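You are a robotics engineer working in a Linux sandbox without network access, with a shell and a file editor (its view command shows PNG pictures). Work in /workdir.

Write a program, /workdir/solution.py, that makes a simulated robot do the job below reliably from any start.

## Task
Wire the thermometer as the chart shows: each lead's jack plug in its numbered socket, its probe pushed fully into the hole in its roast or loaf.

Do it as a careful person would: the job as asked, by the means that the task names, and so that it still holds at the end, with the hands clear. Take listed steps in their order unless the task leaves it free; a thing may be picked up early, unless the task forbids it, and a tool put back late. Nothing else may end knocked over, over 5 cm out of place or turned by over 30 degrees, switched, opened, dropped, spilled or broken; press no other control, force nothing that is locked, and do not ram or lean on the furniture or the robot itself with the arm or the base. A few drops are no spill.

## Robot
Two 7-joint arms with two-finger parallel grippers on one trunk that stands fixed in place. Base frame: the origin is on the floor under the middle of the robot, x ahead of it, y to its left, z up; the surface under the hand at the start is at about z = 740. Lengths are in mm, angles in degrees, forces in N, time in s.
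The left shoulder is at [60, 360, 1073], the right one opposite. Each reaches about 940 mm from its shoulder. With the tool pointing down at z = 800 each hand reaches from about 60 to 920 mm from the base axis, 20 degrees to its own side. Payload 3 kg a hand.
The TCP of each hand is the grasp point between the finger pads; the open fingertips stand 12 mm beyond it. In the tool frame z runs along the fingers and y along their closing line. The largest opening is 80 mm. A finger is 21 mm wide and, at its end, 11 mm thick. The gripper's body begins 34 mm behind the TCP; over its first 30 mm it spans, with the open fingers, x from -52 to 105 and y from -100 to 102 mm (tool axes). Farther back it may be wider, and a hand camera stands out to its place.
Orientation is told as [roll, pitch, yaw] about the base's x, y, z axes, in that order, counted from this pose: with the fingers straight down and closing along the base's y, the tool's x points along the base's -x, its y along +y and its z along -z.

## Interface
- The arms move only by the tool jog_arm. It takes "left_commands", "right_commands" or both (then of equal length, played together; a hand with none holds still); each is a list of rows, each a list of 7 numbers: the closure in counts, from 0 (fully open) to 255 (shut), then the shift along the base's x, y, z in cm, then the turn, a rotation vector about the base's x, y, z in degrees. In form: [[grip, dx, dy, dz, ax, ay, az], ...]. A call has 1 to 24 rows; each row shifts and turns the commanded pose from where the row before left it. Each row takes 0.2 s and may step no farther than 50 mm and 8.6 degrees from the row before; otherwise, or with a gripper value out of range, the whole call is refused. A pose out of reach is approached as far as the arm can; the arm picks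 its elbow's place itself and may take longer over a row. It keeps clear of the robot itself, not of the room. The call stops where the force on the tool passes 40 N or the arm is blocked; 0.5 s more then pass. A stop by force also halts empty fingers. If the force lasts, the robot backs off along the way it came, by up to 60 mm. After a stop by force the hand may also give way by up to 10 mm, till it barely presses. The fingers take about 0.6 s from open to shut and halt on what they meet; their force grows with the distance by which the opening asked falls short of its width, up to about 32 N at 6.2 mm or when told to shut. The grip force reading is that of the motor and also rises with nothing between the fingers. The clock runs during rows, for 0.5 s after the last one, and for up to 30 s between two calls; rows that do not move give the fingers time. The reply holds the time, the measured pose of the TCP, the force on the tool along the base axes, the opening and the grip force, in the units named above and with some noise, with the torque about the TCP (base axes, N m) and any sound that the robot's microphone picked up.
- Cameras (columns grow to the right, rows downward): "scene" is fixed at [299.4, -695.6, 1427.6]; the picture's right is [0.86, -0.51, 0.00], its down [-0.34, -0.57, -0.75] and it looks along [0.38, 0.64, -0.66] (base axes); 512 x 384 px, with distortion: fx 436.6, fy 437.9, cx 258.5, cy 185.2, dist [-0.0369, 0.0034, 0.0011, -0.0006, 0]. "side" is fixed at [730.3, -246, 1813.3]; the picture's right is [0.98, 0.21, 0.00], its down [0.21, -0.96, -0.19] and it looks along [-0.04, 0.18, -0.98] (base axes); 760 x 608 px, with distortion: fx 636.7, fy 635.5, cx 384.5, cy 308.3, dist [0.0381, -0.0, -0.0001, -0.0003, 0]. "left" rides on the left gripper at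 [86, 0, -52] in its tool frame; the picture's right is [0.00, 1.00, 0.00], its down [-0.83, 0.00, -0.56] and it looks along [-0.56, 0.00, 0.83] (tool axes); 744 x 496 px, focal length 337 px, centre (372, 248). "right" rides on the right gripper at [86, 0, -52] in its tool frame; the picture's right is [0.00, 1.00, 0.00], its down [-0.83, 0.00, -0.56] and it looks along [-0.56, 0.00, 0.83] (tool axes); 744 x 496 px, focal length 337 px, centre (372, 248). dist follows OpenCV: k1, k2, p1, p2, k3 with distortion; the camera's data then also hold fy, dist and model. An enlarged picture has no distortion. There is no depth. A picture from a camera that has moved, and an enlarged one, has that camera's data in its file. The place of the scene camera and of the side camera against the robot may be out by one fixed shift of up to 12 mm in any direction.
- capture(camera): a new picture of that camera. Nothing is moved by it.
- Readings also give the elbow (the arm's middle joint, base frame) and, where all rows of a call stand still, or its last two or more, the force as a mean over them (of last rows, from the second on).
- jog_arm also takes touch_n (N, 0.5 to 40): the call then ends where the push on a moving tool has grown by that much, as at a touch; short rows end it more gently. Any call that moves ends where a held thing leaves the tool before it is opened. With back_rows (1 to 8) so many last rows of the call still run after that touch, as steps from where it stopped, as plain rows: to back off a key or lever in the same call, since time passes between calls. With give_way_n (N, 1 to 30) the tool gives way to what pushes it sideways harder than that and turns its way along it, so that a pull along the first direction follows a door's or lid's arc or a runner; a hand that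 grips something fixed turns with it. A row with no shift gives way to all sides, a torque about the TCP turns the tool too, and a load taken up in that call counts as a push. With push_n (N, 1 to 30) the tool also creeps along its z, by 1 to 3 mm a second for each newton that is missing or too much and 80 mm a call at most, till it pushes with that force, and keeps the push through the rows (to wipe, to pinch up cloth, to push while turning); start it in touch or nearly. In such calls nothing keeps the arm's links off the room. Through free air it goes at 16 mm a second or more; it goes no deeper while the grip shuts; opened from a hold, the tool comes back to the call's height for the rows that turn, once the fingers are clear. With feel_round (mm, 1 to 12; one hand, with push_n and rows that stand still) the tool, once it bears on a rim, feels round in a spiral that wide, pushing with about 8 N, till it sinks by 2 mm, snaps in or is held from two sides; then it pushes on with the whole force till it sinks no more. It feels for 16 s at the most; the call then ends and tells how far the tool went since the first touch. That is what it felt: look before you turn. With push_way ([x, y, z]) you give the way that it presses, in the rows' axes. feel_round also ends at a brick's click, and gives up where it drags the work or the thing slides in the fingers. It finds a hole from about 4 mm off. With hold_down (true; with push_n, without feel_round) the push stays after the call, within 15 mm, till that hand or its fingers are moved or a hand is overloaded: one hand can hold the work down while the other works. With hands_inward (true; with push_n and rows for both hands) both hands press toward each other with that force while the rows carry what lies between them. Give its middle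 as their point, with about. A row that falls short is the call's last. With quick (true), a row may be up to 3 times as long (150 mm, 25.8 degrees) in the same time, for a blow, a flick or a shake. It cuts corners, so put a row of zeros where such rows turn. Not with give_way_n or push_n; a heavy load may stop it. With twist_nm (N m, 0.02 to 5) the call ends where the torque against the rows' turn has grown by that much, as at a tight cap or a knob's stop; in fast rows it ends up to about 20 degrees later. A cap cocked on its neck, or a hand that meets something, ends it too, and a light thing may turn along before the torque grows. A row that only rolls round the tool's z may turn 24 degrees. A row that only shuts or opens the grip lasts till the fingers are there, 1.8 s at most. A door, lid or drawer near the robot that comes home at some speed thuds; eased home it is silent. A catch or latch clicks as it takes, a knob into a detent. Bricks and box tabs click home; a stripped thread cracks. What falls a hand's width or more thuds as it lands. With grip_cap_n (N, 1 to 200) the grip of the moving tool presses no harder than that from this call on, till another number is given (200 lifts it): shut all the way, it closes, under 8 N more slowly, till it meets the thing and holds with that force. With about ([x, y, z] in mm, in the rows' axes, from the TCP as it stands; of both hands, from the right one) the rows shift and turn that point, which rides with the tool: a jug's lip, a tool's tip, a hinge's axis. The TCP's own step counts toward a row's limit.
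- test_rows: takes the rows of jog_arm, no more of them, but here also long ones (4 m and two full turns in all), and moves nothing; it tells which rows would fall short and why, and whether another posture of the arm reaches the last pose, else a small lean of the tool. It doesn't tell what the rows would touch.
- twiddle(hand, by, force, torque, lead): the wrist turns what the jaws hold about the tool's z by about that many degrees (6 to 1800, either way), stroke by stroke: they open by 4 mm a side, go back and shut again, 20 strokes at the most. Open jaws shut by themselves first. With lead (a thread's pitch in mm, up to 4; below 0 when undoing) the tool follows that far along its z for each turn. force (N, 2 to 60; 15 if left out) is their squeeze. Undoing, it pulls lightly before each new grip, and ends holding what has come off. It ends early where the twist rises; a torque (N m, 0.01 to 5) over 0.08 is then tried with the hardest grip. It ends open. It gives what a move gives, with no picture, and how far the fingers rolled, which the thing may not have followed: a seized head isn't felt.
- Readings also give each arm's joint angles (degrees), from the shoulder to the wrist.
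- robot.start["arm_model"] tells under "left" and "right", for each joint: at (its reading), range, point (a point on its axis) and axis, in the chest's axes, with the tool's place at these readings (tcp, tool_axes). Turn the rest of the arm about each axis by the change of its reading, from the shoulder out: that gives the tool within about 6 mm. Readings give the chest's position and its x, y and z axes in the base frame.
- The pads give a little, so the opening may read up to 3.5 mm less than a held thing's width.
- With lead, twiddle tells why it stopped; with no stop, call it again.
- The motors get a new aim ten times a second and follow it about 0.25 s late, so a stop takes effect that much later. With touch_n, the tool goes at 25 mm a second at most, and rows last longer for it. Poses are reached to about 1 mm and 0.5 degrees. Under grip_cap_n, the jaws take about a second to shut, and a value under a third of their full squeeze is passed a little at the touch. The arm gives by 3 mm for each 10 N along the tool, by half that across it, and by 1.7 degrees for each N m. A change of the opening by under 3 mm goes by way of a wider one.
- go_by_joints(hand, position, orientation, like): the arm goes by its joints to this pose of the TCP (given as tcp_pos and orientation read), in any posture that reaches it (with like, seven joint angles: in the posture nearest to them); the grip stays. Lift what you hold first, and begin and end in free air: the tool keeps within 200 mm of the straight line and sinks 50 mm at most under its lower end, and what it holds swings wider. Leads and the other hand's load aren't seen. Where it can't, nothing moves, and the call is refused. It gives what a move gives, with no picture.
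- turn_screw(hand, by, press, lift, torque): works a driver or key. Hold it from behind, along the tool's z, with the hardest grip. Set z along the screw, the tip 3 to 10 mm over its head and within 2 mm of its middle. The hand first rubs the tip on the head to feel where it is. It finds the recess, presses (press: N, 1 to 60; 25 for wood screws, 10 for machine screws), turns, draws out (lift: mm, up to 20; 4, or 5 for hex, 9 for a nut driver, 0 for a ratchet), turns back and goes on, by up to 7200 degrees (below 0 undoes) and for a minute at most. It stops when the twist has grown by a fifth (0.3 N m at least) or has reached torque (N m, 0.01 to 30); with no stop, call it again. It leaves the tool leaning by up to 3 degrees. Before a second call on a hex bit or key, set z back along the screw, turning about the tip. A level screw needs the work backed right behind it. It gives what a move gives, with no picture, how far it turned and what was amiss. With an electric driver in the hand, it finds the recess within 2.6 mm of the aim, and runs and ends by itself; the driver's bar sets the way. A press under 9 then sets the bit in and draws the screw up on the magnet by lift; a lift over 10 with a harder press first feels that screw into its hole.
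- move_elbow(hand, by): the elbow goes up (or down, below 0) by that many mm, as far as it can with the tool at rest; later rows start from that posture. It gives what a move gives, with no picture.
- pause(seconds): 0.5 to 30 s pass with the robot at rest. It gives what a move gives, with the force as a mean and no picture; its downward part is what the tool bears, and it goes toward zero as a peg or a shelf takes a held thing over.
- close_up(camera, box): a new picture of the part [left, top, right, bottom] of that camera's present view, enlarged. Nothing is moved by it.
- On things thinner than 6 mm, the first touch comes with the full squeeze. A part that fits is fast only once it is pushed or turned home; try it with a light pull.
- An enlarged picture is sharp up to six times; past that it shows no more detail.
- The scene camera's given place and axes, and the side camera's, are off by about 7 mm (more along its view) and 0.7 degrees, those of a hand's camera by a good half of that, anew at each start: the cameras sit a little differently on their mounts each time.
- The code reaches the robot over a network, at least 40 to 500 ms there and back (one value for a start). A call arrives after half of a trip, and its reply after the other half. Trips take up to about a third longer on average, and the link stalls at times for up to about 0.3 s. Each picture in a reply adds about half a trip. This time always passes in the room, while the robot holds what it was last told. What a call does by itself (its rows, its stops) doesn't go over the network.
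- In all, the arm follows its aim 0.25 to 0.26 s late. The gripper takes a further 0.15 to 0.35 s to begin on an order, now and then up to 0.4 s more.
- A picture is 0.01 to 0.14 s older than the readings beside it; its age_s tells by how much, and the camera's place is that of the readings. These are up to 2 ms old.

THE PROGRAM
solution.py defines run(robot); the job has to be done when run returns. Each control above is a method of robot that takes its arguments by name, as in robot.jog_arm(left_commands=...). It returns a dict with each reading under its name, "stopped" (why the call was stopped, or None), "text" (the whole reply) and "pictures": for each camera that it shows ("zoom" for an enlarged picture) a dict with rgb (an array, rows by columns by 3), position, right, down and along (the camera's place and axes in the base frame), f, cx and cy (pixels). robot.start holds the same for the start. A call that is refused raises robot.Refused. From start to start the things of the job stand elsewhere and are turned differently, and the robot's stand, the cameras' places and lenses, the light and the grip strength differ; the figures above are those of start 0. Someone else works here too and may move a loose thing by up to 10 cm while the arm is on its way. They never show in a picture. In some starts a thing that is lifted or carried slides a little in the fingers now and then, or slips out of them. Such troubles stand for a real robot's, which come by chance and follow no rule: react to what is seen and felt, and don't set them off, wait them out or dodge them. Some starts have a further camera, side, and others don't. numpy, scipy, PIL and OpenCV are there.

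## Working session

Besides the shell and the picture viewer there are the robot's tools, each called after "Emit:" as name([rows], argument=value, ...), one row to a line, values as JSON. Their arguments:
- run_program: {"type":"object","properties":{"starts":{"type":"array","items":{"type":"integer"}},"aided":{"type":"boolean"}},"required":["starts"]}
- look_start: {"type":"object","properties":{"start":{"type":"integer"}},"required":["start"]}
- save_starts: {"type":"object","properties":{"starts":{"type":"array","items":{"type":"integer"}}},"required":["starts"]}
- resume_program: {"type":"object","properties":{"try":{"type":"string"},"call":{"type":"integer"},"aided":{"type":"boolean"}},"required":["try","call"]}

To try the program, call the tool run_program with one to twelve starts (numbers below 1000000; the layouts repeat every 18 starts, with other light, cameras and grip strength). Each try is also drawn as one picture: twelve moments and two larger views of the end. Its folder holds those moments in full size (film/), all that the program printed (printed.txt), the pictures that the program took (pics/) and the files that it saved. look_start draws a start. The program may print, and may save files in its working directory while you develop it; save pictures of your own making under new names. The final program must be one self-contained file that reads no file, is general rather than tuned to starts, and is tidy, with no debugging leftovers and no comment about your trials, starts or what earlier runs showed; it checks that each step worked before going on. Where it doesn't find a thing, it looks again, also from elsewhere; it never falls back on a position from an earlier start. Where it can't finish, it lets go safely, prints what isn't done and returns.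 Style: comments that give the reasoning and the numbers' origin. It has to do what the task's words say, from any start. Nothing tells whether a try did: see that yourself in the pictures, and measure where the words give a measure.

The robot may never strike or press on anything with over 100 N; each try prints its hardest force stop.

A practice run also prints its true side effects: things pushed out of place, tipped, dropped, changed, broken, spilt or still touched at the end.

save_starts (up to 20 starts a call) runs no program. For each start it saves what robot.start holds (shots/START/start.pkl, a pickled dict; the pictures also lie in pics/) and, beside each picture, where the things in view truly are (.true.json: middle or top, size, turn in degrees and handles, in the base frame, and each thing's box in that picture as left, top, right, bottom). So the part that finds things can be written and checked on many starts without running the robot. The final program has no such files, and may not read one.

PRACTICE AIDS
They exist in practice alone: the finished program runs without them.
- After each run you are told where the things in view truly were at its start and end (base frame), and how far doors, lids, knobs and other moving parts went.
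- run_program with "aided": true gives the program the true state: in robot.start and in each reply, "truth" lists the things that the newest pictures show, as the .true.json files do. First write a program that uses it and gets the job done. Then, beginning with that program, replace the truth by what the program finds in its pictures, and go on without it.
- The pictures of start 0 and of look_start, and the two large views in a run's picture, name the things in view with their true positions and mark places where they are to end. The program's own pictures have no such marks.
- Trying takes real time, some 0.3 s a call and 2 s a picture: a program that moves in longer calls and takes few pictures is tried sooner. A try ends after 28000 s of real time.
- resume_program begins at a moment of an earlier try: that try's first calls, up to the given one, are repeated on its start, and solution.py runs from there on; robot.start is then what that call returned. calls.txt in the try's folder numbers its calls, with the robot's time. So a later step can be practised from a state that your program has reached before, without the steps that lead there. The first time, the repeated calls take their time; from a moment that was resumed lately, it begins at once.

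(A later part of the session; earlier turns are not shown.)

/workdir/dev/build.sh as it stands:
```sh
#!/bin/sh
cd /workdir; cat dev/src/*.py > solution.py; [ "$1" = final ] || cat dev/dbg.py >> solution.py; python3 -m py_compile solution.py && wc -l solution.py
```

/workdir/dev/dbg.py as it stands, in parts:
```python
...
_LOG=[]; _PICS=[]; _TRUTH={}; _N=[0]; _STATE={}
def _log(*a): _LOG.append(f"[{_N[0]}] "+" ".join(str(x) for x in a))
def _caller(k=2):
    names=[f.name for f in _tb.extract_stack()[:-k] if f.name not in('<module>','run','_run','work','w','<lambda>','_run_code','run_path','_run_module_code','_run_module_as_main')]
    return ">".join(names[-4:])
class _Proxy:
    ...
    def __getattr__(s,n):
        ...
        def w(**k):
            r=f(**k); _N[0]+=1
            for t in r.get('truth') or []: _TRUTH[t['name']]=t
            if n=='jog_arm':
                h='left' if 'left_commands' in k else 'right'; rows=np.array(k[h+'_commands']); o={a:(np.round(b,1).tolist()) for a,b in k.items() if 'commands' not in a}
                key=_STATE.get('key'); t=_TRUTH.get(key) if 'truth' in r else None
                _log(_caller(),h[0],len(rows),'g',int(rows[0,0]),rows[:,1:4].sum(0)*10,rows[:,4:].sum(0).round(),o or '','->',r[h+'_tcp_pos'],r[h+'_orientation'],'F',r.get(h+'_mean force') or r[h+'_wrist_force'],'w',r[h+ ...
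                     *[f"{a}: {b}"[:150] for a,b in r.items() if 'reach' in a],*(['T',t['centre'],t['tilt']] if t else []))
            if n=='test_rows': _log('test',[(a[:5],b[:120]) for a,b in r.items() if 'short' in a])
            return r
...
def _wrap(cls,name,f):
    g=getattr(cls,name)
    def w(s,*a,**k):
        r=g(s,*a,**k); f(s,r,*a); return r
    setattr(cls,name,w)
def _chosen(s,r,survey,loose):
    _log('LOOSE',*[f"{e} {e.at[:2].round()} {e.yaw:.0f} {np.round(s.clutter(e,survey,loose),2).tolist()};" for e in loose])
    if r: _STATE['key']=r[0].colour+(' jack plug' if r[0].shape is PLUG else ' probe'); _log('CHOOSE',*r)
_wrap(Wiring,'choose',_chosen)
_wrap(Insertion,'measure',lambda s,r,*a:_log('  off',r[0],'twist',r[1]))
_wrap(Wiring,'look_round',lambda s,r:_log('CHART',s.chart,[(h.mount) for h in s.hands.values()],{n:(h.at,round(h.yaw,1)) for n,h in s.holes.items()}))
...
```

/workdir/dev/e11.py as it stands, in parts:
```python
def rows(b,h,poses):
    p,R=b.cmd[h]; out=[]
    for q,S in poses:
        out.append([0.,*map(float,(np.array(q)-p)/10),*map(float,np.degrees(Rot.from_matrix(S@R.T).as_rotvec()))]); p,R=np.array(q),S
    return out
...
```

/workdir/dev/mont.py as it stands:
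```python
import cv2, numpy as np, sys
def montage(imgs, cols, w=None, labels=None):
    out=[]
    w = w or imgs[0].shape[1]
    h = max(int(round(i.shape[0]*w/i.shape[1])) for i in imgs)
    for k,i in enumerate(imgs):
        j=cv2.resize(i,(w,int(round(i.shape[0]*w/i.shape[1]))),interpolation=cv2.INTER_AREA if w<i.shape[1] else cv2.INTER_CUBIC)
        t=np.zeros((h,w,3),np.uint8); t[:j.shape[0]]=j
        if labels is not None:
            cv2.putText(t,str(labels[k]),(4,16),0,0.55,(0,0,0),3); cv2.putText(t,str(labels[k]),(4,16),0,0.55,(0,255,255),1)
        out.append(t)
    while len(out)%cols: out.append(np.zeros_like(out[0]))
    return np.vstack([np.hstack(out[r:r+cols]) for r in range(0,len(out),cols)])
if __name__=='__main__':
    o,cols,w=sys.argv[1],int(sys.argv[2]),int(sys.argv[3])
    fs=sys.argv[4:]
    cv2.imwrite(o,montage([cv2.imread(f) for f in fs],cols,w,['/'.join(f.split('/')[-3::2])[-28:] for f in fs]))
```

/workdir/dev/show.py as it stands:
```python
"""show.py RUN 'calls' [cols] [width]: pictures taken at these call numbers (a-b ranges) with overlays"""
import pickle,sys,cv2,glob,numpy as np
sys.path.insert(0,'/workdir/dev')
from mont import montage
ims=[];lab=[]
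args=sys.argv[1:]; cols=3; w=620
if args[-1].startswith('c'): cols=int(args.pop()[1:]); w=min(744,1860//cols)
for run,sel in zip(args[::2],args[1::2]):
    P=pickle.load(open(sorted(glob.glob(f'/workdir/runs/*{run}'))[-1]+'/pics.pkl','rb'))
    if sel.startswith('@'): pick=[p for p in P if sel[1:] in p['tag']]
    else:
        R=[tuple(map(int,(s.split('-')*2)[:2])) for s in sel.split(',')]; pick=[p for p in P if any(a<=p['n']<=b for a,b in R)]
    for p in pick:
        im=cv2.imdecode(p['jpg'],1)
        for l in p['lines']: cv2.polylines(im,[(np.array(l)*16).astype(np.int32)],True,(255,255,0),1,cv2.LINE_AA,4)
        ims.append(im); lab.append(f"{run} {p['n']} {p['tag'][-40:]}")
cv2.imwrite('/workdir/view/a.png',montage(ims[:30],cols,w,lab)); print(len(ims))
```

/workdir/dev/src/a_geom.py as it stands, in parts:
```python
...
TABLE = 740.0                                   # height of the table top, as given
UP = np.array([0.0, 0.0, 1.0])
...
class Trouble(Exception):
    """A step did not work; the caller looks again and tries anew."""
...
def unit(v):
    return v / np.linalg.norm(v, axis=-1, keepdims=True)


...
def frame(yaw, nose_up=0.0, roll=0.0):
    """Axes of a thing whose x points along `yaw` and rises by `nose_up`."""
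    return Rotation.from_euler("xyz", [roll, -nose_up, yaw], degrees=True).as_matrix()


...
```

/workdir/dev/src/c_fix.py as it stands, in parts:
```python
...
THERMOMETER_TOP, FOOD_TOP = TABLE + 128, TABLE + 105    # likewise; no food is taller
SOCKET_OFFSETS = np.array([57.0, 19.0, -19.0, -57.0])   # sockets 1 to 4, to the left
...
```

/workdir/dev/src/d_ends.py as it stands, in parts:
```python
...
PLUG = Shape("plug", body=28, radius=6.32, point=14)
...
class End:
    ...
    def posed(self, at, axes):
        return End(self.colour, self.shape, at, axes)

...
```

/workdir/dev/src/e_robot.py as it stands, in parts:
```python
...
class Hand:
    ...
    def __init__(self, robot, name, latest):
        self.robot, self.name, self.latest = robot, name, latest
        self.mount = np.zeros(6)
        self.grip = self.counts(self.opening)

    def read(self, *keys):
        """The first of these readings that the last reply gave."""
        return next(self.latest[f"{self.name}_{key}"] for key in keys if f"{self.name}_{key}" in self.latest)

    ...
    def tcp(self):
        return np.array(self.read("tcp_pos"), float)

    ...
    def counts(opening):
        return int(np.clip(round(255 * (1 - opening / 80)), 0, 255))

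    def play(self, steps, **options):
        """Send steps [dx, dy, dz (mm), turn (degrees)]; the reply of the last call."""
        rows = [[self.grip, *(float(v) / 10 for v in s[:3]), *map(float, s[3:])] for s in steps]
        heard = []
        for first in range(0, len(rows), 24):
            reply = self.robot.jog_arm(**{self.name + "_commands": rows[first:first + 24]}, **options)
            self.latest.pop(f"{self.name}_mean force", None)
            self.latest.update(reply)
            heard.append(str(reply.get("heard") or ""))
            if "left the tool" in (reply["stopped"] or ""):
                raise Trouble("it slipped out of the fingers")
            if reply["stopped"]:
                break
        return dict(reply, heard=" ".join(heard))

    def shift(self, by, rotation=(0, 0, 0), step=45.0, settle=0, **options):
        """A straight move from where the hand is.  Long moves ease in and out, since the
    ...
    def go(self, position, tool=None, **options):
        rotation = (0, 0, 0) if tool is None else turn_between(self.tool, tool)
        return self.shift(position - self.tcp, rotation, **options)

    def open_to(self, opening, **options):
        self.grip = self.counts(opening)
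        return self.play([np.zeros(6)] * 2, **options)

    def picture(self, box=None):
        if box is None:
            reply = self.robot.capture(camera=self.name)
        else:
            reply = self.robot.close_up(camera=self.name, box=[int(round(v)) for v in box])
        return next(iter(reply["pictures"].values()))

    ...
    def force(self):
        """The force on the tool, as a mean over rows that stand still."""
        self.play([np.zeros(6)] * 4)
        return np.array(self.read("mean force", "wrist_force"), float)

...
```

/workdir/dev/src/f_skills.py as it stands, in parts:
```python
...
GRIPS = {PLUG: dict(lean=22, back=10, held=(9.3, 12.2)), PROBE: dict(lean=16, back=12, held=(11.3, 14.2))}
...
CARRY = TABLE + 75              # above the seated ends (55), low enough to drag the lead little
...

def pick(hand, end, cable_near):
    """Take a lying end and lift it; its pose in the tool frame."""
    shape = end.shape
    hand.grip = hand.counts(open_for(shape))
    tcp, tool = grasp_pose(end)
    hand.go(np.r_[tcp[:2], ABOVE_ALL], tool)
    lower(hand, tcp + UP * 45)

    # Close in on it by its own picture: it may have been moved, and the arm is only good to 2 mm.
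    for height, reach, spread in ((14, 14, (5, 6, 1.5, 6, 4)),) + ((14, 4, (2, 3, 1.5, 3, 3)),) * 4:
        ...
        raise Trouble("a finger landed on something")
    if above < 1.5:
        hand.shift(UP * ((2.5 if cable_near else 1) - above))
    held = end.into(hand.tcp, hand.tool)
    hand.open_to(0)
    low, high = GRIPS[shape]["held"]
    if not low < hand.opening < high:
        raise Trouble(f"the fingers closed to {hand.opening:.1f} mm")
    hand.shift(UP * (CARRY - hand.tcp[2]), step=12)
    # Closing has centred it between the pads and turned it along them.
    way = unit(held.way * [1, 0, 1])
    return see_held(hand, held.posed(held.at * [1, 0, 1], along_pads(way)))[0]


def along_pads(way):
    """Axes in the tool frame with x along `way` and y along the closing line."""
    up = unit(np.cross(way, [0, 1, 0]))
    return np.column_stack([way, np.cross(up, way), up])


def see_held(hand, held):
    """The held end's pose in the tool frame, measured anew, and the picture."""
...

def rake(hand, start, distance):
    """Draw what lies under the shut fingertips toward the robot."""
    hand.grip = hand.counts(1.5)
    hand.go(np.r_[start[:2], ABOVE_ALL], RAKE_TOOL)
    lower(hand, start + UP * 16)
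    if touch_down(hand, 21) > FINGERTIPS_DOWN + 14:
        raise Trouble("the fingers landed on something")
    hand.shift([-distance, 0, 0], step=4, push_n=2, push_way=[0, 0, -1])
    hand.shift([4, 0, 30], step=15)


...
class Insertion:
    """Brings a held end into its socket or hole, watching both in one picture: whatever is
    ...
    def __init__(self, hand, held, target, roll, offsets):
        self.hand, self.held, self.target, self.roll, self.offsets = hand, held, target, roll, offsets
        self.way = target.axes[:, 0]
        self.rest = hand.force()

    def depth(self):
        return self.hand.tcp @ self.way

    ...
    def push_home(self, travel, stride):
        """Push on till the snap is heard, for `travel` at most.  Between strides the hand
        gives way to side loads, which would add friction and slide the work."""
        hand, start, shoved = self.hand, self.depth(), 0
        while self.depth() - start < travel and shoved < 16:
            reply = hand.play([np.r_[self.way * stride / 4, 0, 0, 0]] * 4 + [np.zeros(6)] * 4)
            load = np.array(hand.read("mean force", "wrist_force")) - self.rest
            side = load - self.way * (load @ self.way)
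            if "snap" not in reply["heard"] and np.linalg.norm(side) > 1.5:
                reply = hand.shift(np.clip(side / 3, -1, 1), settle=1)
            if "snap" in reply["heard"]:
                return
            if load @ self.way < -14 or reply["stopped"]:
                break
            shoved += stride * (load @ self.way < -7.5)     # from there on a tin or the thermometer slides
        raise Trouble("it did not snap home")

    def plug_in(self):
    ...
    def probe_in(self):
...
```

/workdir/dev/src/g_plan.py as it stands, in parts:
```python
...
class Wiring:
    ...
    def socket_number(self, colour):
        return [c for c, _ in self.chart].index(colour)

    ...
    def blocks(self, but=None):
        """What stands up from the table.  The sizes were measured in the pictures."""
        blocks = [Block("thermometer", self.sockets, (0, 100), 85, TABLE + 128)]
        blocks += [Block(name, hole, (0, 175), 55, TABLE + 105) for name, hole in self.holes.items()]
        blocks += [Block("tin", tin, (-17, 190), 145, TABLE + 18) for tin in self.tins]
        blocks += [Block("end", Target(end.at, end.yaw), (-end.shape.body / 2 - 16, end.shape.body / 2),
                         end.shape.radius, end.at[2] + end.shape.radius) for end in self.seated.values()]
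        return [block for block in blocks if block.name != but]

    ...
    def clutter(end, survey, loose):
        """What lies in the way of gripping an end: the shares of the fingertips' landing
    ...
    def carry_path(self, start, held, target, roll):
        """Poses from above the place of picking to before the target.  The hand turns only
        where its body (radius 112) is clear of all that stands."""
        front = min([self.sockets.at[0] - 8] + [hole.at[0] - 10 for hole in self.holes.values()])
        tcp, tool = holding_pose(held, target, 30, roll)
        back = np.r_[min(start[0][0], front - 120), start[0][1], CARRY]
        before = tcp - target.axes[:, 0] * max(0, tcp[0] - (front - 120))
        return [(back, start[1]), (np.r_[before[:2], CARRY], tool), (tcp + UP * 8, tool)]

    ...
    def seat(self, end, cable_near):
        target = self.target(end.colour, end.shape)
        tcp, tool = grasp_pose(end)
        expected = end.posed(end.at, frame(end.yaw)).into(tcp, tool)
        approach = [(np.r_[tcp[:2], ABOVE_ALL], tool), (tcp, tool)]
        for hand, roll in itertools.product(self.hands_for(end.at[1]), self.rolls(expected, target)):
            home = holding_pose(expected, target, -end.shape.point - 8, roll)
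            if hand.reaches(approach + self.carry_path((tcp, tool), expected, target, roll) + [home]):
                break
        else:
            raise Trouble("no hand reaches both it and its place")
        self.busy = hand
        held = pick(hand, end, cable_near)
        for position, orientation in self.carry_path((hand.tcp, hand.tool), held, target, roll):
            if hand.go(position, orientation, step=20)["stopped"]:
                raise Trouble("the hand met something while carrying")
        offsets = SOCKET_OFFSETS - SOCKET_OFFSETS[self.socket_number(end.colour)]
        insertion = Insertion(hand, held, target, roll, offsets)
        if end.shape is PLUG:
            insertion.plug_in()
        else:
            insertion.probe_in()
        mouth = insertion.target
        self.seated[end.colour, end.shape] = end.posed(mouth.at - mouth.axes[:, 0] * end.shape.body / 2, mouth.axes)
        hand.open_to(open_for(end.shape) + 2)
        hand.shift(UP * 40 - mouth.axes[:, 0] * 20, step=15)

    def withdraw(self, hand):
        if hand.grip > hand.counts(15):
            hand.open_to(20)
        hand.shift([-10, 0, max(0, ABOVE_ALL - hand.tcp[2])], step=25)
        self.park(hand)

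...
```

```bash
cd /workdir && python3 - <<'EOF'
p='dev/src/e_robot.py'; s=open(p).read()
s=s.replace('''        self.grip = self.counts(self.opening)

''','''        self.grip = self.counts(self.opening)
        self.heard = ""             # the sounds since this was last emptied

''',1)
s=s.replace('''        heard = []
        for first''','''        for first''')
s=s.replace('''            heard.append(str(reply.get("heard") or ""))
''','''            self.heard += str(reply.get("heard") or "")
''')
s=s.replace('''        return dict(reply, heard=" ".join(heard))
''','''        return reply
''')
s=s.replace('''        return next(iter(reply["pictures"].values()))''','''        self.heard += str(reply.get("heard") or "")
        return next(iter(reply["pictures"].values()))''')
open(p,'w').write(s)

p='dev/src/f_skills.py'; s=open(p).read()
s=s.replace('''        self.rest = hand.force()

    def depth''','''        self.rest = hand.force()
        hand.heard = ""

    def depth''')
s=s.replace('''"snap" not in reply["heard"] and''','''"snap" not in hand.heard and''').replace('''if "snap" in reply["heard"]:''','''if "snap" in hand.heard:''')
s=s.replace('''def pick(hand, end, cable_near):
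    """Take a lying end and lift it; its pose in the tool frame."""''','''def grasp(hand, end, cable_near):
    """Close the fingers on a lying end; its likely pose in the tool frame."""''')
s=s.replace('''    hand.shift(UP * (CARRY - hand.tcp[2]), step=12)
    # Closing''','''    # Closing''')
s=s.replace('''    return see_held(hand, held.posed(held.at * [1, 0, 1], along_pads(way)))[0]''','''    return held.posed(held.at * [1, 0, 1], along_pads(way))''')
s=s.replace('''def rake(hand''','''def carry(hand, position, tool):
    """A move with an end in the hand.  It stops before a caught lead can drag anything far."""
    if hand.go(position, tool, step=20, touch_n=8)["stopped"]:
        raise Trouble("it caught on something while it was carried")


def put_back(hand, trail):
    """Undo a failed attempt: out of the mouth, back through the poses of `trail`, and down
    onto the table where the end was taken."""
    try:
        position, tool = trail[-1]
        way = unit(tool[:, 2] * [1, 1, 0] - tool[:, 0] * [1, 1, 0])
        if len(trail) > 2:
            hand.shift(-way * max(0, (hand.tcp - position) @ way), step=5, touch_n=12)
        for position, tool in trail[:0:-1]:
            carry(hand, position, tool)
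    except Trouble:
        pass                        # then it is laid down where the hand is
    hand.go(np.r_[hand.tcp[:2], trail[0][0][2] + 2], step=4, touch_n=4)


def rake(hand''')
open(p,'w').write(s)

p='dev/src/g_plan.py'; s=open(p).read()
s=s.replace("TABLE + 128)]","THERMOMETER_TOP)]").replace("55, TABLE + 105)","55, FOOD_TOP)")
s=s.replace("(tcp + UP * 8, tool)]","(tcp - UP * 4, tool)]")
i=s.index("        self.busy = hand\n        held = pick"); j=s.index("        mouth = insertion.target")
s=s[:i]+'''        self.busy = hand
        held = grasp(hand, end, cable_near)
        trail = [(hand.tcp, hand.tool), (np.r_[hand.tcp[:2], CARRY], hand.tool)]
        try:
            carry(hand, *trail[1])
            held = see_held(hand, held)[0]
            for pose in self.carry_path(trail[1], held, target, roll):
                carry(hand, *pose)
                trail.append(pose)
            offsets = SOCKET_OFFSETS - SOCKET_OFFSETS[self.socket_number(end.colour)]
            insertion = Insertion(hand, held, target, roll, offsets)
            if end.shape is PLUG:
                insertion.plug_in()
            else:
                insertion.probe_in()
        except Trouble:
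            if hand.opening > GRIPS[end.shape]["held"][0] - 2:
                put_back(hand, trail)
            raise
'''+s[j:]
s=s.replace('''        if hand.grip > hand.counts(15):
            hand.open_to(20)
''','''        if 4 < hand.opening < 16:
            hand.open_to(21)
''')
open(p,'w').write(s)

p='dev/dbg.py'; s=open(p).read()
s=s.replace("_wrap(Insertion,'measure',lambda s,r,*a:_log('  off',r[0],'twist',r[1]))","_wrap(Insertion,'measure',lambda s,r,*a:r and _log('  off',r[0],'twist',r[1]))")
s=s.replace("""np.round(s.clutter(e,survey,loose),2).tolist()}""","""'%.2f %.2f %d'%s.clutter(e,survey,loose)}""").replace("""{'%.2f %.2f %d'%s.clutter(e,survey,loose)};\"""","""\"+'%.2f %.2f %d;'%s.clutter(e,survey,loose)""")
s=s.replace("""    return ">".join(names[-4:])""","""    return ">".join([n for n in names if n not in ('shift','play','go','seat','look','look_at')][-2:])""")
s=s.replace("""(r['stopped'] or '')[:60]""","""(r['stopped'] or '').replace('stopped in ','').replace(' (right hand): the force on the tool','').replace(' (left hand): the force on the tool','')[:48]""")
s=s.replace("""rows[:,4:].sum(0).round(),o or ''""","""rows[:,4:].sum(0).round().astype(int) if np.abs(rows[:,4:]).sum()>0.5 else '',' '.join(f'{a[:5]}={b}' for a,b in o.items() if a not in('push_way','about'))""")
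s=s.replace("""r[h+'_tcp_pos'],r[h+'_orientation'],'F',r.get(h+'_mean force') or r[h+'_wrist_force']""","""np.array(r[h+'_tcp_pos']),np.round(r[h+'_orientation']).astype(int),'F',np.array(r.get(h+'_mean force') or r[h+'_wrist_force'])""")
s=s.replace("""['T',t['centre'],t['tilt']]""","""['T',np.array(t['centre']).astype(int),t['tilt']]""")
s=s.replace("""def _log(*a): _LOG.append(f"[{_N[0]}] "+" ".join(str(x) for x in a))""","""import re as _re
def _log(*a): _LOG.append(_re.sub(r' +',' ',f"[{_N[0]}] "+" ".join(str(x) for x in a)).replace('[ ','[').replace('. ',' ').replace('.]',']'))""")
s=s.replace("""if r: _STATE['key']=r[0].colour+(' jack plug' if r[0].shape is PLUG else ' probe'); _log('CHOOSE',*r)""","""if r: _STATE['key']=r[0].colour+(' jack plug' if r[0].shape is PLUG else ' probe'); _log('CHOOSE',r[0],r[0].at,'%.0f'%r[0].yaw,'rake %s %.0f'%tuple(r[1]) if r[1] else '',r[2])""")
open(p,'w').write(s)
EOF
cat > dev/lg.sh <<'EOF'
#!/bin/bash
# lg.sh RUN a b [width]
d=$(ls -d /workdir/runs/*$1 | tail -1)
awk -F'[][]' -v a=$2 -v b=$3 '($2>=a && $2<=b)' $d/log.txt | cut -c1-${4:-190}
EOF
chmod +x dev/lg.sh; grep -n "LOOSE" dev/dbg.py; dev/build.sh
```

```text
55:    _log('LOOSE',*[f"{e} {e.at[:2].round()} {e.yaw:.0f} "+'%.2f %.2f %d;'%s.clutter(e,survey,loose) for e in loose])
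1436 solution.py
```

Emit:
run_program(starts=[0,1,2,3,4,5], aided=true)

```text
start 0: the program ran to its end; ended at 2037 s after 1299 calls; force stops 0; side effects: none; picture: runs/023_start0/film.png
truly, at the start (base frame, mm): blue probe lead middle [671.0, -105.0, 742.0]; blue jack plug middle [672.0, 166.0, 746.0], turned -179.0 degrees; blue probe middle [675.0, -400.0, 747.0], turned -1.0 degrees; yellow probe lead middle [606.0, 49.0, 743.0]; yellow jack plug middle [569.0, -219.0, 746.0], turned -103.0 degrees; yellow probe middle [647.0, 342.0, 747.0], turned -9.0 degrees; green probe lead middle [662.0, -2.0, 744.0]; green jack plug middle [693.0, -263.0, 746.0], turned 169.0 degrees; green probe middle [599.0, 286.0, 747.0], turned 3.0 degrees; red probe lead middle [565.0, -77.0, 742.0]; red jack plug middle [543.0, 194.0, 746.0], turned -174.0 degrees; red probe middle [588.0, -372.0, 747.0], turned 4.0 degrees; pork roast middle [854.0, -252.0, 782.0], turned -101.0 degrees; meat loaf middle [830.0, -390.0, 780.0], turned -101.0 degrees; roasting tin middle [843.0, -321.0, 749.0], turned -101.0 degrees; grey thermometer middle [813.0, -40.0, 804.0], turned -90.0 degrees
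truly, at the end (base frame, mm): blue probe lead middle [637.0, -123.0, 764.0]; blue jack plug middle [752.0, 17.0, 788.0], turned -89.0 degrees; blue probe middle [772.0, -236.0, 785.0], turned 79.0 degrees; yellow probe lead middle [625.0, 37.0, 757.0]; yellow jack plug middle [752.0, -21.0, 788.0], turned 107.0 degrees; yellow probe middle [784.0, 155.0, 785.0], turned -82.0 degrees; green probe lead middle [650.0, 93.0, 762.0]; green jack plug middle [751.0, -59.0, 788.0], turned 70.0 degrees; green probe middle [772.0, 294.0, 785.0], turned 96.0 degrees; red probe lead middle [632.0, -180.0, 758.0]; red jack plug middle [751.0, -97.0, 788.0], turned 83.0 degrees; red probe middle [744.0, -374.0, 785.0], turned -157.0 degrees; meat loaf middle [831.0, -390.0, 780.0], turned -101.0 degrees; beef roast middle [853.0, 301.0, 786.0], turned -85.0 degrees; pork roast middle [856.0, -252.0, 782.0], turned -101.0 degrees; bread loaf middle [873.0, 163.0, 794.0], turned -84.0 degrees
[70] blue plug: the pin did not find the socket
[214] yellow probe: the needle did not find the hole
[267] red probe: the needle did not find the hole
[470] green probe: it could not be lined up
[578] red probe: its place is not where it was seen
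[635] green probe: it could not be lined up
[734] green probe: it could not be lined up
[798] green probe: it could not be lined up
[853] green probe: it could not be lined up
[915] green probe: it could not be lined up
[974] green probe: it could not be lined up
[1029] green probe: it could not be lined up
[1085] green probe: it could not be lined up
[1142] green probe: it could not be lined up
[1191] green probe: the needle did not find the hole
[1249] green probe: the needle did not find the hole
[1299] All four leads are wired.

start 1: the program ran to its end; ended at 1540 s after 652 calls; force stops 0; side effects: none; picture: runs/023_start1/film.png
truly, at the start (base frame, mm): blue probe lead middle [651.0, -66.0, 743.0]; blue jack plug middle [644.0, 199.0, 746.0], turned 172.0 degrees; blue probe middle [663.0, -355.0, 747.0], turned -10.0 degrees; yellow probe lead middle [540.0, 63.0, 742.0]; yellow jack plug middle [532.0, -207.0, 746.0], turned 180.0 degrees; yellow probe middle [551.0, 359.0, 747.0], turned -3.0 degrees; green probe lead middle [690.0, 83.0, 742.0]; green jack plug middle [716.0, -187.0, 746.0], turned -173.0 degrees; green probe middle [668.0, 377.0, 747.0], turned -4.0 degrees; red probe lead middle [659.0, 54.0, 743.0]; red jack plug middle [711.0, 318.0, 746.0], turned 174.0 degrees; red probe middle [614.0, -237.0, 747.0], turned -11.0 degrees; grey thermometer middle [787.0, 9.0, 804.0], turned -83.0 degrees; pork roast middle [848.0, -185.0, 782.0], turned -88.0 degrees; meat loaf middle [856.0, -325.0, 780.0], turned -88.0 degrees; roasting tin middle [853.0, -255.0, 749.0], turned -88.0 degrees
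truly, at the end (base frame, mm): blue probe lead middle [600.0, -67.0, 760.0]; blue jack plug middle [720.0, 58.0, 788.0], turned -81.0 degrees; blue probe middle [765.0, -189.0, 785.0], turned -88.0 degrees; yellow probe lead middle [591.0, 90.0, 761.0]; yellow jack plug middle [724.0, 20.0, 788.0], turned -104.0 degrees; yellow probe middle [752.0, 193.0, 785.0], turned -91.0 degrees; green probe lead middle [679.0, 88.0, 742.0]; green jack plug middle [715.0, -180.0, 747.0], turned 4.0 degrees; green probe middle [607.0, 375.0, 748.0], turned 18.0 degrees; red probe lead middle [624.0, -171.0, 757.0]; red jack plug middle [733.0, -55.0, 788.0], turned -77.0 degrees; red probe middle [771.0, -329.0, 785.0], turned -87.0 degrees; beef roast middle [835.0, 332.0, 786.0], turned -91.0 degrees; bread loaf middle [842.0, 192.0, 794.0], turned -91.0 degrees; meat loaf middle [858.0, -325.0, 780.0], turned -88.0 degrees; pork roast middle [849.0, -185.0, 782.0], turned -88.0 degrees
[242] red plug: the pin did not find the socket
[359] red probe: it could not be lined up
[422] green plug: it is not where it was seen
[431] green plug: it is not where it was seen
[486] red probe: the needle did not find the hole
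[496] green plug: it is not where it was seen
[543] green plug: it is not where it was seen
[551] green plug: it is not where it was seen
[560] green plug: it is not where it was seen
[568] green plug: it is not where it was seen
[576] green plug: it is not where it was seen
[584] green plug: it is not where it was seen
[593] green plug: it is not where it was seen
[601] green plug: it is not where it was seen
[609] green plug: it is not where it was seen
[617] green plug: it is not where it was seen
[625] green plug: it is not where it was seen
[633] green plug: it is not where it was seen
[642] green plug: it is not where it was seen
[650] green plug: it is not where it was seen
[652] Not done: green plug, green probe

start 2: the program ran to its end; ended at 1094 s after 495 calls; force stops 0; side effects: none; picture: runs/023_start2/film.png
truly, at the start (base frame, mm): blue probe lead middle [642.0, 82.0, 743.0]; blue jack plug middle [644.0, 354.0, 746.0], turned -179.0 degrees; blue probe middle [633.0, -213.0, 747.0], turned -89.0 degrees; yellow probe lead middle [571.0, 109.0, 742.0]; yellow jack plug middle [559.0, -162.0, 746.0], turned 179.0 degrees; yellow probe middle [584.0, 405.0, 747.0], turned -3.0 degrees; green probe lead middle [701.0, 127.0, 742.0]; green jack plug middle [706.0, -143.0, 746.0], turned -177.0 degrees; green probe middle [696.0, 423.0, 747.0], turned 0.0 degrees; red probe lead middle [628.0, -88.0, 742.0]; red jack plug middle [582.0, 179.0, 746.0], turned -167.0 degrees; red probe middle [679.0, -379.0, 747.0], turned 9.0 degrees; meat loaf middle [841.0, -275.0, 780.0], turned -87.0 degrees; pork roast middle [832.0, -135.0, 782.0], turned -87.0 degrees; beef roast middle [826.0, 384.0, 786.0], turned -88.0 degrees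; roasting tin middle [838.0, -205.0, 749.0], turned -87.0 degrees
truly, at the end (base frame, mm): blue probe lead middle [663.0, 25.0, 759.0]; blue jack plug middle [760.0, 110.0, 788.0], turned 96.0 degrees; blue probe middle [748.0, -139.0, 785.0], turned 62.0 degrees; yellow probe lead middle [647.0, 89.0, 756.0]; yellow jack plug middle [764.0, 72.0, 788.0], turned 134.0 degrees; yellow probe middle [759.0, 240.0, 785.0], turned 92.0 degrees; green probe lead middle [701.0, 127.0, 742.0]; green jack plug middle [706.0, -144.0, 746.0], turned -178.0 degrees; green probe middle [696.0, 423.0, 747.0], turned 0.0 degrees; red probe lead middle [649.0, -116.0, 757.0]; red jack plug middle [773.0, -4.0, 788.0], turned -84.0 degrees; red probe middle [756.0, -279.0, 785.0], turned 93.0 degrees; beef roast middle [828.0, 383.0, 786.0], turned -88.0 degrees; meat loaf middle [843.0, -275.0, 780.0], turned -87.0 degrees; pork roast middle [833.0, -135.0, 782.0], turned -87.0 degrees; bread loaf middle [848.0, 243.0, 794.0], turned -88.0 degrees
[263] green plug: it is not where it was seen
[272] green plug: it is not where it was seen
[280] green plug: it is not where it was seen
[341] green plug: it is not where it was seen
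[349] green plug: it is not where it was seen
[357] green plug: it is not where it was seen
[365] green plug: it is not where it was seen
[374] green plug: it is not where it was seen
[382] green plug: it is not where it was seen
[390] green plug: it is not where it was seen
[399] green plug: it is not where it was seen
[407] green plug: it is not where it was seen
[416] green plug: it is not where it was seen
[424] green plug: it is not where it was seen
[432] green plug: it is not where it was seen
[441] green plug: it is not where it was seen
[450] green plug: it is not where it was seen
[458] green plug: it is not where it was seen
[467] green plug: it is not where it was seen
[475] green plug: it is not where it was seen
[484] green plug: it is not where it was seen
[493] green plug: it is not where it was seen
[495] Not done: green plug, green probe

start 3: the program ran to its end; ended at 788 s after 578 calls; force stops 1, the hardest at 40 N; side effects: none; picture: runs/023_start3/film.png
truly, at the start (base frame, mm): blue probe lead middle [646.0, -23.0, 742.0]; blue jack plug middle [640.0, 248.0, 746.0], turned -177.0 degrees; blue probe middle [654.0, -319.0, 747.0], turned 1.0 degrees; yellow probe lead middle [595.0, 62.0, 742.0]; yellow jack plug middle [583.0, -209.0, 746.0], turned 179.0 degrees; yellow probe middle [610.0, 358.0, 747.0], turned -4.0 degrees; green probe lead middle [689.0, 56.0, 742.0]; green jack plug middle [680.0, -215.0, 746.0], turned 180.0 degrees; green probe middle [699.0, 352.0, 747.0], turned -3.0 degrees; red probe lead middle [563.0, -19.0, 742.0]; red jack plug middle [577.0, 251.0, 746.0], turned 179.0 degrees; red probe middle [548.0, -315.0, 747.0], turned -4.0 degrees; bread loaf middle [842.0, 208.0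, 794.0], turned -86.0 degrees; beef roast middle [826.0, 348.0, 786.0], turned -86.0 degrees; grey thermometer middle [813.0, 10.0, 804.0], turned -90.0 degrees; pork roast middle [856.0, -191.0, 782.0], turned -91.0 degrees
truly, at the end (base frame, mm): blue probe lead middle [625.0, -56.0, 757.0]; blue jack plug middle [752.0, 66.0, 788.0], turned 89.0 degrees; blue probe middle [772.0, -190.0, 785.0], turned -96.0 degrees; yellow probe lead middle [605.0, 95.0, 759.0]; yellow jack plug middle [752.0, 27.0, 788.0], turned -123.0 degrees; yellow probe middle [754.0, 204.0, 785.0], turned 32.0 degrees; green probe lead middle [683.0, 57.0, 742.0]; green jack plug middle [604.0, -189.0, 746.0], turned 111.0 degrees; green probe middle [699.0, 352.0, 747.0], turned -3.0 degrees; red probe lead middle [624.0, -180.0, 759.0]; red jack plug middle [753.0, -48.0, 788.0], turned 34.0 degrees; red probe middle [769.0, -330.0, 785.0], turned -97.0 degrees; beef roast middle [826.0, 348.0, 786.0], turned -86.0 degrees; bread loaf middle [844.0, 209.0, 794.0], turned -87.0 degrees; meat loaf middle [858.0, -331.0, 780.0], turned -91.0 degrees; pork roast middle [857.0, -191.0, 782.0], turned -91.0 degrees
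[362] green plug: no hand reaches both it and its place
[374] green plug: no hand reaches both it and its place
[386] green plug: no hand reaches both it and its place
[398] green plug: no hand reaches both it and its place
[410] green plug: no hand reaches both it and its place
[422] green plug: no hand reaches both it and its place
[434] green plug: no hand reaches both it and its place
[446] green plug: no hand reaches both it and its place
[458] green plug: no hand reaches both it and its place
[470] green plug: no hand reaches both it and its place
[482] green plug: no hand reaches both it and its place
[494] green plug: no hand reaches both it and its place
[506] green plug: no hand reaches both it and its place
[518] green plug: no hand reaches both it and its place
[530] green plug: no hand reaches both it and its place
[542] green plug: no hand reaches both it and its place
[554] green plug: no hand reaches both it and its place
[566] green plug: no hand reaches both it and its place
[578] green plug: no hand reaches both it and its place
[578] Not done: green plug, green probe

start 4: the program ran to its end; ended at 1574 s after 787 calls; force stops 0; side effects: none; picture: runs/023_start4/film.png
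truly, at the start (base frame, mm): blue probe lead middle [671.0, 29.0, 743.0]; blue jack plug middle [635.0, 296.0, 746.0], turned -79.0 degrees; blue probe middle [680.0, -267.0, 747.0], turned 1.0 degrees; yellow probe lead middle [574.0, 184.0, 742.0]; yellow jack plug middle [547.0, -86.0, 746.0], turned 176.0 degrees; yellow probe middle [605.0, 478.0, 747.0], turned -7.0 degrees; green probe lead middle [651.0, 129.0, 742.0]; green jack plug middle [664.0, -141.0, 746.0], turned -178.0 degrees; green probe middle [649.0, 425.0, 747.0], turned 2.0 degrees; red probe lead middle [645.0, 175.0, 743.0]; red jack plug middle [709.0, 437.0, 746.0], turned 173.0 degrees; red probe middle [612.0, -113.0, 747.0], turned 7.0 degrees; meat loaf middle [822.0, -230.0, 780.0], turned -97.0 degrees; pork roast middle [835.0, -91.0, 782.0], turned -97.0 degrees; roasting tin middle [830.0, -161.0, 749.0], turned -97.0 degrees; grey thermometer middle [804.0, 108.0, 804.0], turned -92.0 degrees
truly, at the end (base frame, mm): blue probe lead middle [654.0, 33.0, 746.0]; blue jack plug middle [572.0, 276.0, 749.0], turned -44.0 degrees; blue probe middle [689.0, -256.0, 748.0], turned -178.0 degrees; yellow probe lead middle [607.0, 208.0, 755.0]; yellow jack plug middle [754.0, 139.0, 788.0], turned 105.0 degrees; yellow probe middle [754.0, 301.0, 785.0], turned -83.0 degrees; green probe lead middle [637.0, 129.0, 742.0]; green jack plug middle [618.0, -140.0, 747.0], turned -13.0 degrees; green probe middle [610.0, 420.0, 748.0], turned 18.0 degrees; red probe lead middle [631.0, 176.0, 743.0]; red jack plug middle [618.0, 439.0, 747.0], turned 24.0 degrees; red probe middle [603.0, -115.0, 747.0], turned 3.0 degrees; meat loaf middle [822.0, -230.0, 780.0], turned -97.0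 degrees; beef roast middle [839.0, 446.0, 786.0], turned -86.0 degrees; bread loaf middle [844.0, 309.0, 794.0], turned -85.0 degrees; pork roast middle [835.0, -91.0, 782.0], turned -97.0 degrees
[209] blue plug: it did not snap home
[275] blue plug: it did not snap home
[324] blue plug: it could not be lined up
[359] blue plug: the thermometer's face was not met
[394] blue plug: the thermometer's face was not met
[430] blue plug: the thermometer's face was not met
[444] green plug: a finger landed on something
[457] red plug: a finger landed on something
[471] green plug: a finger landed on something
[503] blue plug: the thermometer's face was not met
[517] red plug: a finger landed on something
[553] blue plug: the thermometer's face was not met
[567] green plug: a finger landed on something
[580] green plug: a finger landed on something
[619] blue plug: the thermometer's face was not met
[644] red plug: a finger landed on something
[658] red plug: a finger landed on something
[670] green plug: a finger landed on something
[707] blue plug: the thermometer's face was not met
[722] red plug: a finger landed on something
[735] green plug: a finger landed on something
[747] red plug: a finger landed on something
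[784] blue plug: its place is not where it was seen
[787] Not done: blue plug, blue probe, green plug, green probe, red plug, red probe

start 5: the program ran to its end; ended at 1202 s after 635 calls; force stops 0; side effects: none; picture: runs/023_start5/film.png
truly, at the start (base frame, mm): blue probe lead middle [625.0, 55.0, 742.0]; blue jack plug middle [622.0, 325.0, 746.0], turned -177.0 degrees; blue probe middle [633.0, -241.0, 747.0], turned 0.0 degrees; yellow probe lead middle [548.0, -2.0, 742.0]; yellow jack plug middle [532.0, -272.0, 746.0], turned 178.0 degrees; yellow probe middle [567.0, 294.0, 747.0], turned -5.0 degrees; green probe lead middle [664.0, 52.0, 742.0]; green jack plug middle [665.0, -219.0, 746.0], turned -178.0 degrees; green probe middle [663.0, 348.0, 747.0], turned -1.0 degrees; red probe lead middle [635.0, -74.0, 743.0]; red jack plug middle [618.0, 196.0, 746.0], turned -89.0 degrees; red probe middle [648.0, -370.0, 747.0], turned 2.0 degrees; grey thermometer middle [813.0, 10.0, 804.0], turned -90.0 degrees; bread loaf middle [871.0, 219.0, 794.0], turned -82.0 degrees; beef roast middle [844.0, 357.0, 786.0], turned -82.0 degrees; roasting tin middle [859.0, 288.0, 749.0], turned -82.0 degrees
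truly, at the end (base frame, mm): blue probe lead middle [639.0, -1.0, 754.0]; blue jack plug middle [755.0, 67.0, 788.0], turned 92.0 degrees; blue probe middle [598.0, -256.0, 747.0], turned -7.0 degrees; yellow probe lead middle [626.0, 84.0, 759.0]; yellow jack plug middle [754.0, 29.0, 788.0], turned 110.0 degrees; yellow probe middle [783.0, 207.0, 785.0], turned -81.0 degrees; green probe lead middle [654.0, 53.0, 742.0]; green jack plug middle [622.0, -216.0, 746.0], turned 173.0 degrees; green probe middle [663.0, 348.0, 748.0], turned 0.0 degrees; red probe lead middle [638.0, -144.0, 762.0]; red jack plug middle [754.0, -47.0, 788.0], turned -89.0 degrees; red probe middle [745.0, -327.0, 785.0], turned -87.0 degrees; pork roast middle [821.0, -182.0, 782.0], turned -87.0 degrees; meat loaf middle [832.0, -322.0, 780.0], turned -87.0 degrees; beef roast middle [844.0, 357.0, 786.0], turned -82.0 degrees; roasting tin middle [827.0, -252.0, 749.0], turned -87.0 degrees
[280] red probe: the needle did not find the hole
[336] blue probe: a finger landed on something
[349] blue probe: a finger landed on something
[362] green plug: a finger landed on something
[375] blue probe: a finger landed on something
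[389] green plug: a finger landed on something
[402] blue probe: a finger landed on something
[415] green plug: a finger landed on something
[429] blue probe: a finger landed on something
[443] green plug: a finger landed on something
[458] blue probe: a finger landed on something
[472] green plug: a finger landed on something
[486] blue probe: a finger landed on something
[499] green plug: a finger landed on something
[513] blue probe: a finger landed on something
[526] green plug: a finger landed on something
[539] blue probe: a finger landed on something
[552] green plug: a finger landed on something
[565] green plug: a finger landed on something
[579] blue probe: a finger landed on something
[593] blue probe: a finger landed on something
[607] blue probe: a finger landed on something
[620] green plug: a finger landed on something
[633] blue probe: a finger landed on something
[635] Not done: blue probe, green plug, green probe
```

```bash
cd /workdir; dev/lg.sh 023_start0 425 471 170 | grep -v "^\[[0-9]*\] \(carry\|lower\|put_back\)"; python3 dev/show.py 023_start0 438-462
```

```text
[425] grasp l 11 g 188 [0.2 -1.2 -30.4] touch=6 -> [536.9 233.6 769.9] [0 -16 39] F [-0.2 0 -0.1] w 21.0 T [562 255 748] 90
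[426] fit green probe [548.3 243.9 745.5] yaw 39.5 up 0.9 q 0.92 tool [-8.3 0.3 27.3] lean 15.0 err [2.3 0.2 -2.2] 90
[427] grasp l 3 g 188 [2.5 2.5 -0.4] touch=6 -> [538.6 235.8 770 ] [0 -16 40] F [-0 0.2 0 ] w 21.0 T [562 255 748] 90
[428] fit green probe [548.3 244.6 745.4] yaw 39.7 up 0.8 q 0.81 tool [-5.7 0.3 25.6] lean 15.0 err [2.9 0.8 -2.3] 90
[429] grasp>touch_down l 16 g 188 [0 0 -19] touch=3 -> [538.5 236.8 755 ] [0 -16 40] F [-0.2 0.1 0.7] w 21.0 row 15 changed by as much as was asked; the comm T [562 255 7
[430] grasp l 1 g 188 [0 0 2.5] -> [538.7 235 756.7] [0 -16 40] F [-0.2 -0.6 0.3] w 21.0 T [562 255 748] 90
[431] grasp>open_to l 2 g 255 [0 0 0] -> [538.7 235 756.6] [0 -16 40] F [0.1 -0 0.1] w 12.9 T [561 256 747] 90
[433] fit green probe [548.2 245 804.5] yaw 40.0 up 0.6 q 0.86 tool [-9.3 0.1 13.9] lean 15.8 err [3.1 -0.2 -1.3] 90
[437] __init__>force l 4 g 255 [0 0 0] -> [656.9 286.5 791.1] [0 -16 5] F [-0.2 0 -0.1] w 12.9 T [686 288 781] 89
[438] fit green probe [669.2 287.1 779.9] yaw 5.4 up 0.1 q 0.88 tool [-9.2 0.2 13.9] lean 15.7 err [3.2 0.7 -1 ] 89
[438] circ [769.5 295.2 783.4] yaw 5.4 q 1.00
[438] off [30.6 -1.4 3.3] twist [0 0.1 0 ]
[439] probe_in>line_up l 9 g 255 [12.7 -0.2 0.3] touch=4 -> [668.9 286.5 792.3] [0 -16 5] F [-0.1 -0.3 0.1] w 12.9 T [698 288 782] 89
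[440] fit green probe [682.4 286.8 781.2] yaw 5.5 up 0.2 q 0.89 tool [-9.1 0.2 13.8] lean 15.8 err [4.4 0.3 -0.8] 89
[440] circ [769.4 294.7 784.5] yaw 5.4 q 1.00
[440] off [17.4 -0.4 3.1] twist [0.1 0.2 -0.1]
[441] fit green probe [682.5 286.8 781.1] yaw 5.5 up 0.2 q 0.87 tool [-9.2 0.2 13.9] lean 15.8 err [4.4 0.3 -0.8] 89
[441] circ [769.4 294.7 784.5] yaw 5.4 q 1.00
[441] off [17.2 -0.4 3.2] twist [0.1 0.2 -0.1]
[442] probe_in>line_up l 8 g 255 [10.2 0.5 3.2] touch=4 -> [679 286.2 795.2] [0 -16 5] F [-0 0 -0.3] w 12.9 T [709 288 784] 89
[443] fit green probe [692.2 287.3 782.7] yaw 5.3 up 0.1 q 0.89 tool [-8.7 0.2 13.5] lean 15.7 err [3.2 0.8 -2.2] 89
[443] circ [769.3 295 783 ] yaw 5.4 q 1.00
[443] off [7.4 0.6 0.1] twist [0 0.1 0.2]
[444] probe_in l 24 g 255 [23.3 2.2 0 ] touch=3 -> [703.2 290.2 794.1] [0 -16 5] F [0.1 0.3 0.3] w 12.9 row 24 changed by as much as was asked; the comm T [733 291 785] 8
[445] fit green probe [716.9 289.9 784.2] yaw 5.3 up 0.4 q 0.92 tool [-9.1 0.2 13.7] lean 15.6 err [3.8 0.4 -0.7] 89
[445] circ [769.7 290.2 782.6] yaw 5.4 q 0.56
[445] off [-17.4 -4.6 -2.1] twist [0.1 0.4 0.1]
[446] probe_in l 4 g 255 [-10 -0.9 0 ] -> [694.3 288 795.8] [0 -16 5] F [0.5 -0.1 -0.4] w 12.9 T [723 290 785] 89
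[447] fit green probe [707 287.8 784.3] yaw 5.3 up 0.2 q 0.91 tool [-8.3 0.2 13.2] lean 15.8 err [3.9 -0.7 -0.7] 89
[447] circ [786.1 290.3 778.6] yaw 5.4 q 0.90
[447] off [9 -4.9 -5.9] twist [0.1 0.2 0.1]
[448] probe_in>line_up l 6 g 255 [2.5 -4.7 -5.9] touch=4 -> [693.3 286.5 794.2] [0 -16 5] F [-0.9 0.7 -1.1] w 12.9 row 3 changed by as much as was asked; the comma T [723
[449] fit green probe [705.5 288.3 783.2] yaw 5.9 up 1.0 q 0.91 tool [-8.5 0.3 13.2] lean 14.8 err [2.4 0.1 -1.5] 90
[449] circ [786 291.2 778.1] yaw 5.4 q 0.73
[449] off [10.5 -5.3 -6.3] twist [-0 1 -0.5]
[450] probe_in>line_up l 7 g 255 [4 -5 -6.3] touch=4 -> [695.7 287.1 794.2] [0 -16 5] F [-0.2 1 -0.1] w 12.9 row 3 changed by as much as was asked; the comma T [725 290 7
[451] fit green probe [706.3 289.1 783.4] yaw 5.9 up 1.3 q 0.91 tool [-8.4 0.2 13 ] lean 14.7 err [1.3 1 -0.2] 91
[451] circ [786 292.2 778.3] yaw 5.4 q 0.75
[451] off [9.7 -5 -6.6] twist [-0 1.3 -0.5]
[452] probe_in>line_up l 7 g 255 [3.2 -4.8 -6.6] touch=4 -> [695.5 286.6 793.8] [0 -16 6] F [0 1.5 0 ] w 12.9 row 3 changed by as much as was asked; the comma T [725 290 
[453] fit green probe [706.3 288.4 782.7] yaw 6.1 up 1.5 q 0.88 tool [-8.3 0.2 13 ] lean 14.7 err [1.3 0.4 -0.8] 91
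[453] circ [786.1 291.8 778 ] yaw 5.4 q 0.77
[453] off [9.8 -4.9 -6.5] twist [-0.2 1.5 -0.6]
[454] probe_in>line_up l 6 g 255 [3.4 -3.7 -4.4] [0 1 -1] touch=4 -> [695.7 287.4 794.3] [0 -15 5] F [0 0 0.8] w 12.9 row 3 changed by as much as was asked; the comma T [
[455] fit green probe [707.1 288.5 781.5] yaw 5.7 up 1.1 q 0.88 tool [-8.6 0.3 13.2] lean 14.3 err [2.1 0.2 -2.1] 90
[455] circ [786.2 291.1 776.7] yaw 5.4 q 0.72
[455] off [9 -5.1 -6.1] twist [-0.2 1 -0.2]
[456] probe_in>line_up l 7 g 255 [2.5 -4.9 -6.1] touch=4 -> [695.9 287.4 794.1] [0 -15 5] F [-0.7 -0.2 1.2] w 12.6 row 3 changed by as much as was asked; the comma T [725
[457] fit green probe [707.3 288.5 781.4] yaw 5.6 up 1.2 q 0.91 tool [-8.6 0.3 13.2] lean 14.3 err [2.2 0.2 -2.2] 91
[457] circ [786.3 291 776.5] yaw 5.4 q 0.78
[457] off [8.9 -5.1 -6.3] twist [-0.2 1.1 -0.1]
[458] probe_in>line_up l 7 g 255 [2.4 -4.9 -6.3] touch=4 -> [695.8 287.3 793 ] [0 -15 5] F [-0.8 1.7 -1.2] w 12.7 row 3 changed by as much as was asked; the comma T [725 
[459] fit green probe [707.6 288.8 781.7] yaw 5.5 up 2.2 q 0.85 tool [-8.5 0.2 13 ] lean 13.4 err [2.6 0.5 -1.5] 91
[459] circ [786.2 291.4 777.7] yaw 5.4 q 0.63
[459] off [8.5 -5 -6.7] twist [-0.3 2.2 -0.1]
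[460] probe_in>line_up l 6 g 255 [2.4 -4.6 -3.6] [0 2 0] touch=4 -> [695 286.7 793.7] [0 -15 5] F [1.1 0.7 -0.1] w 12.7 row 3 changed by as much as was asked; the comma T
[461] fit green probe [704.8 287.7 782.6] yaw 5.8 up 1.2 q 0.84 tool [-8.3 0.2 12.8] lean 13.3 err [0.7 -0.3 -0.9] 91
[461] circ [786.2 290.9 776.7] yaw 5.4 q 0.60
[461] off [11.3 -5 -7.4] twist [0.1 1.3 -0.4]
[462] probe_in>line_up l 7 g 255 [4.8 -4.6 -7.4] touch=4 -> [694.2 287.4 792.9] [0 -14 5] F [-0.4 1.7 0.9] w 12.6 row 2 changed by as much as was asked; the comma T [724 
[463] fit green probe [704.9 288.4 784.7] yaw 5.4 up 1.2 q 0.82 tool [-8.3 0.2 12.8] lean 13.2 err [0.8 0.2 1.1] 90
[463] circ [786.2 291 779.2] yaw 5.4 q 0.55
[463] off [11.2 -5.1 -7 ] twist [-0.2 1.2 0 ]
[464] probe_in>line_up l 7 g 255 [4.7 -4.7 -7 ] touch=4 -> [694.6 287.2 793 ] [0 -14 5] F [-0.6 2.2 2 ] w 12.6 row 3 changed by as much as was asked; the comma T [724 290
[470] PRINT green probe: it could not be lined up
[471] withdraw>open_to l 2 g 188 [0 0 0] -> [538.8 236.3 759.3] [0 -16 40] F [-0 -0.1 0 ] w 20.7 T [562 255 748] 90
13
```

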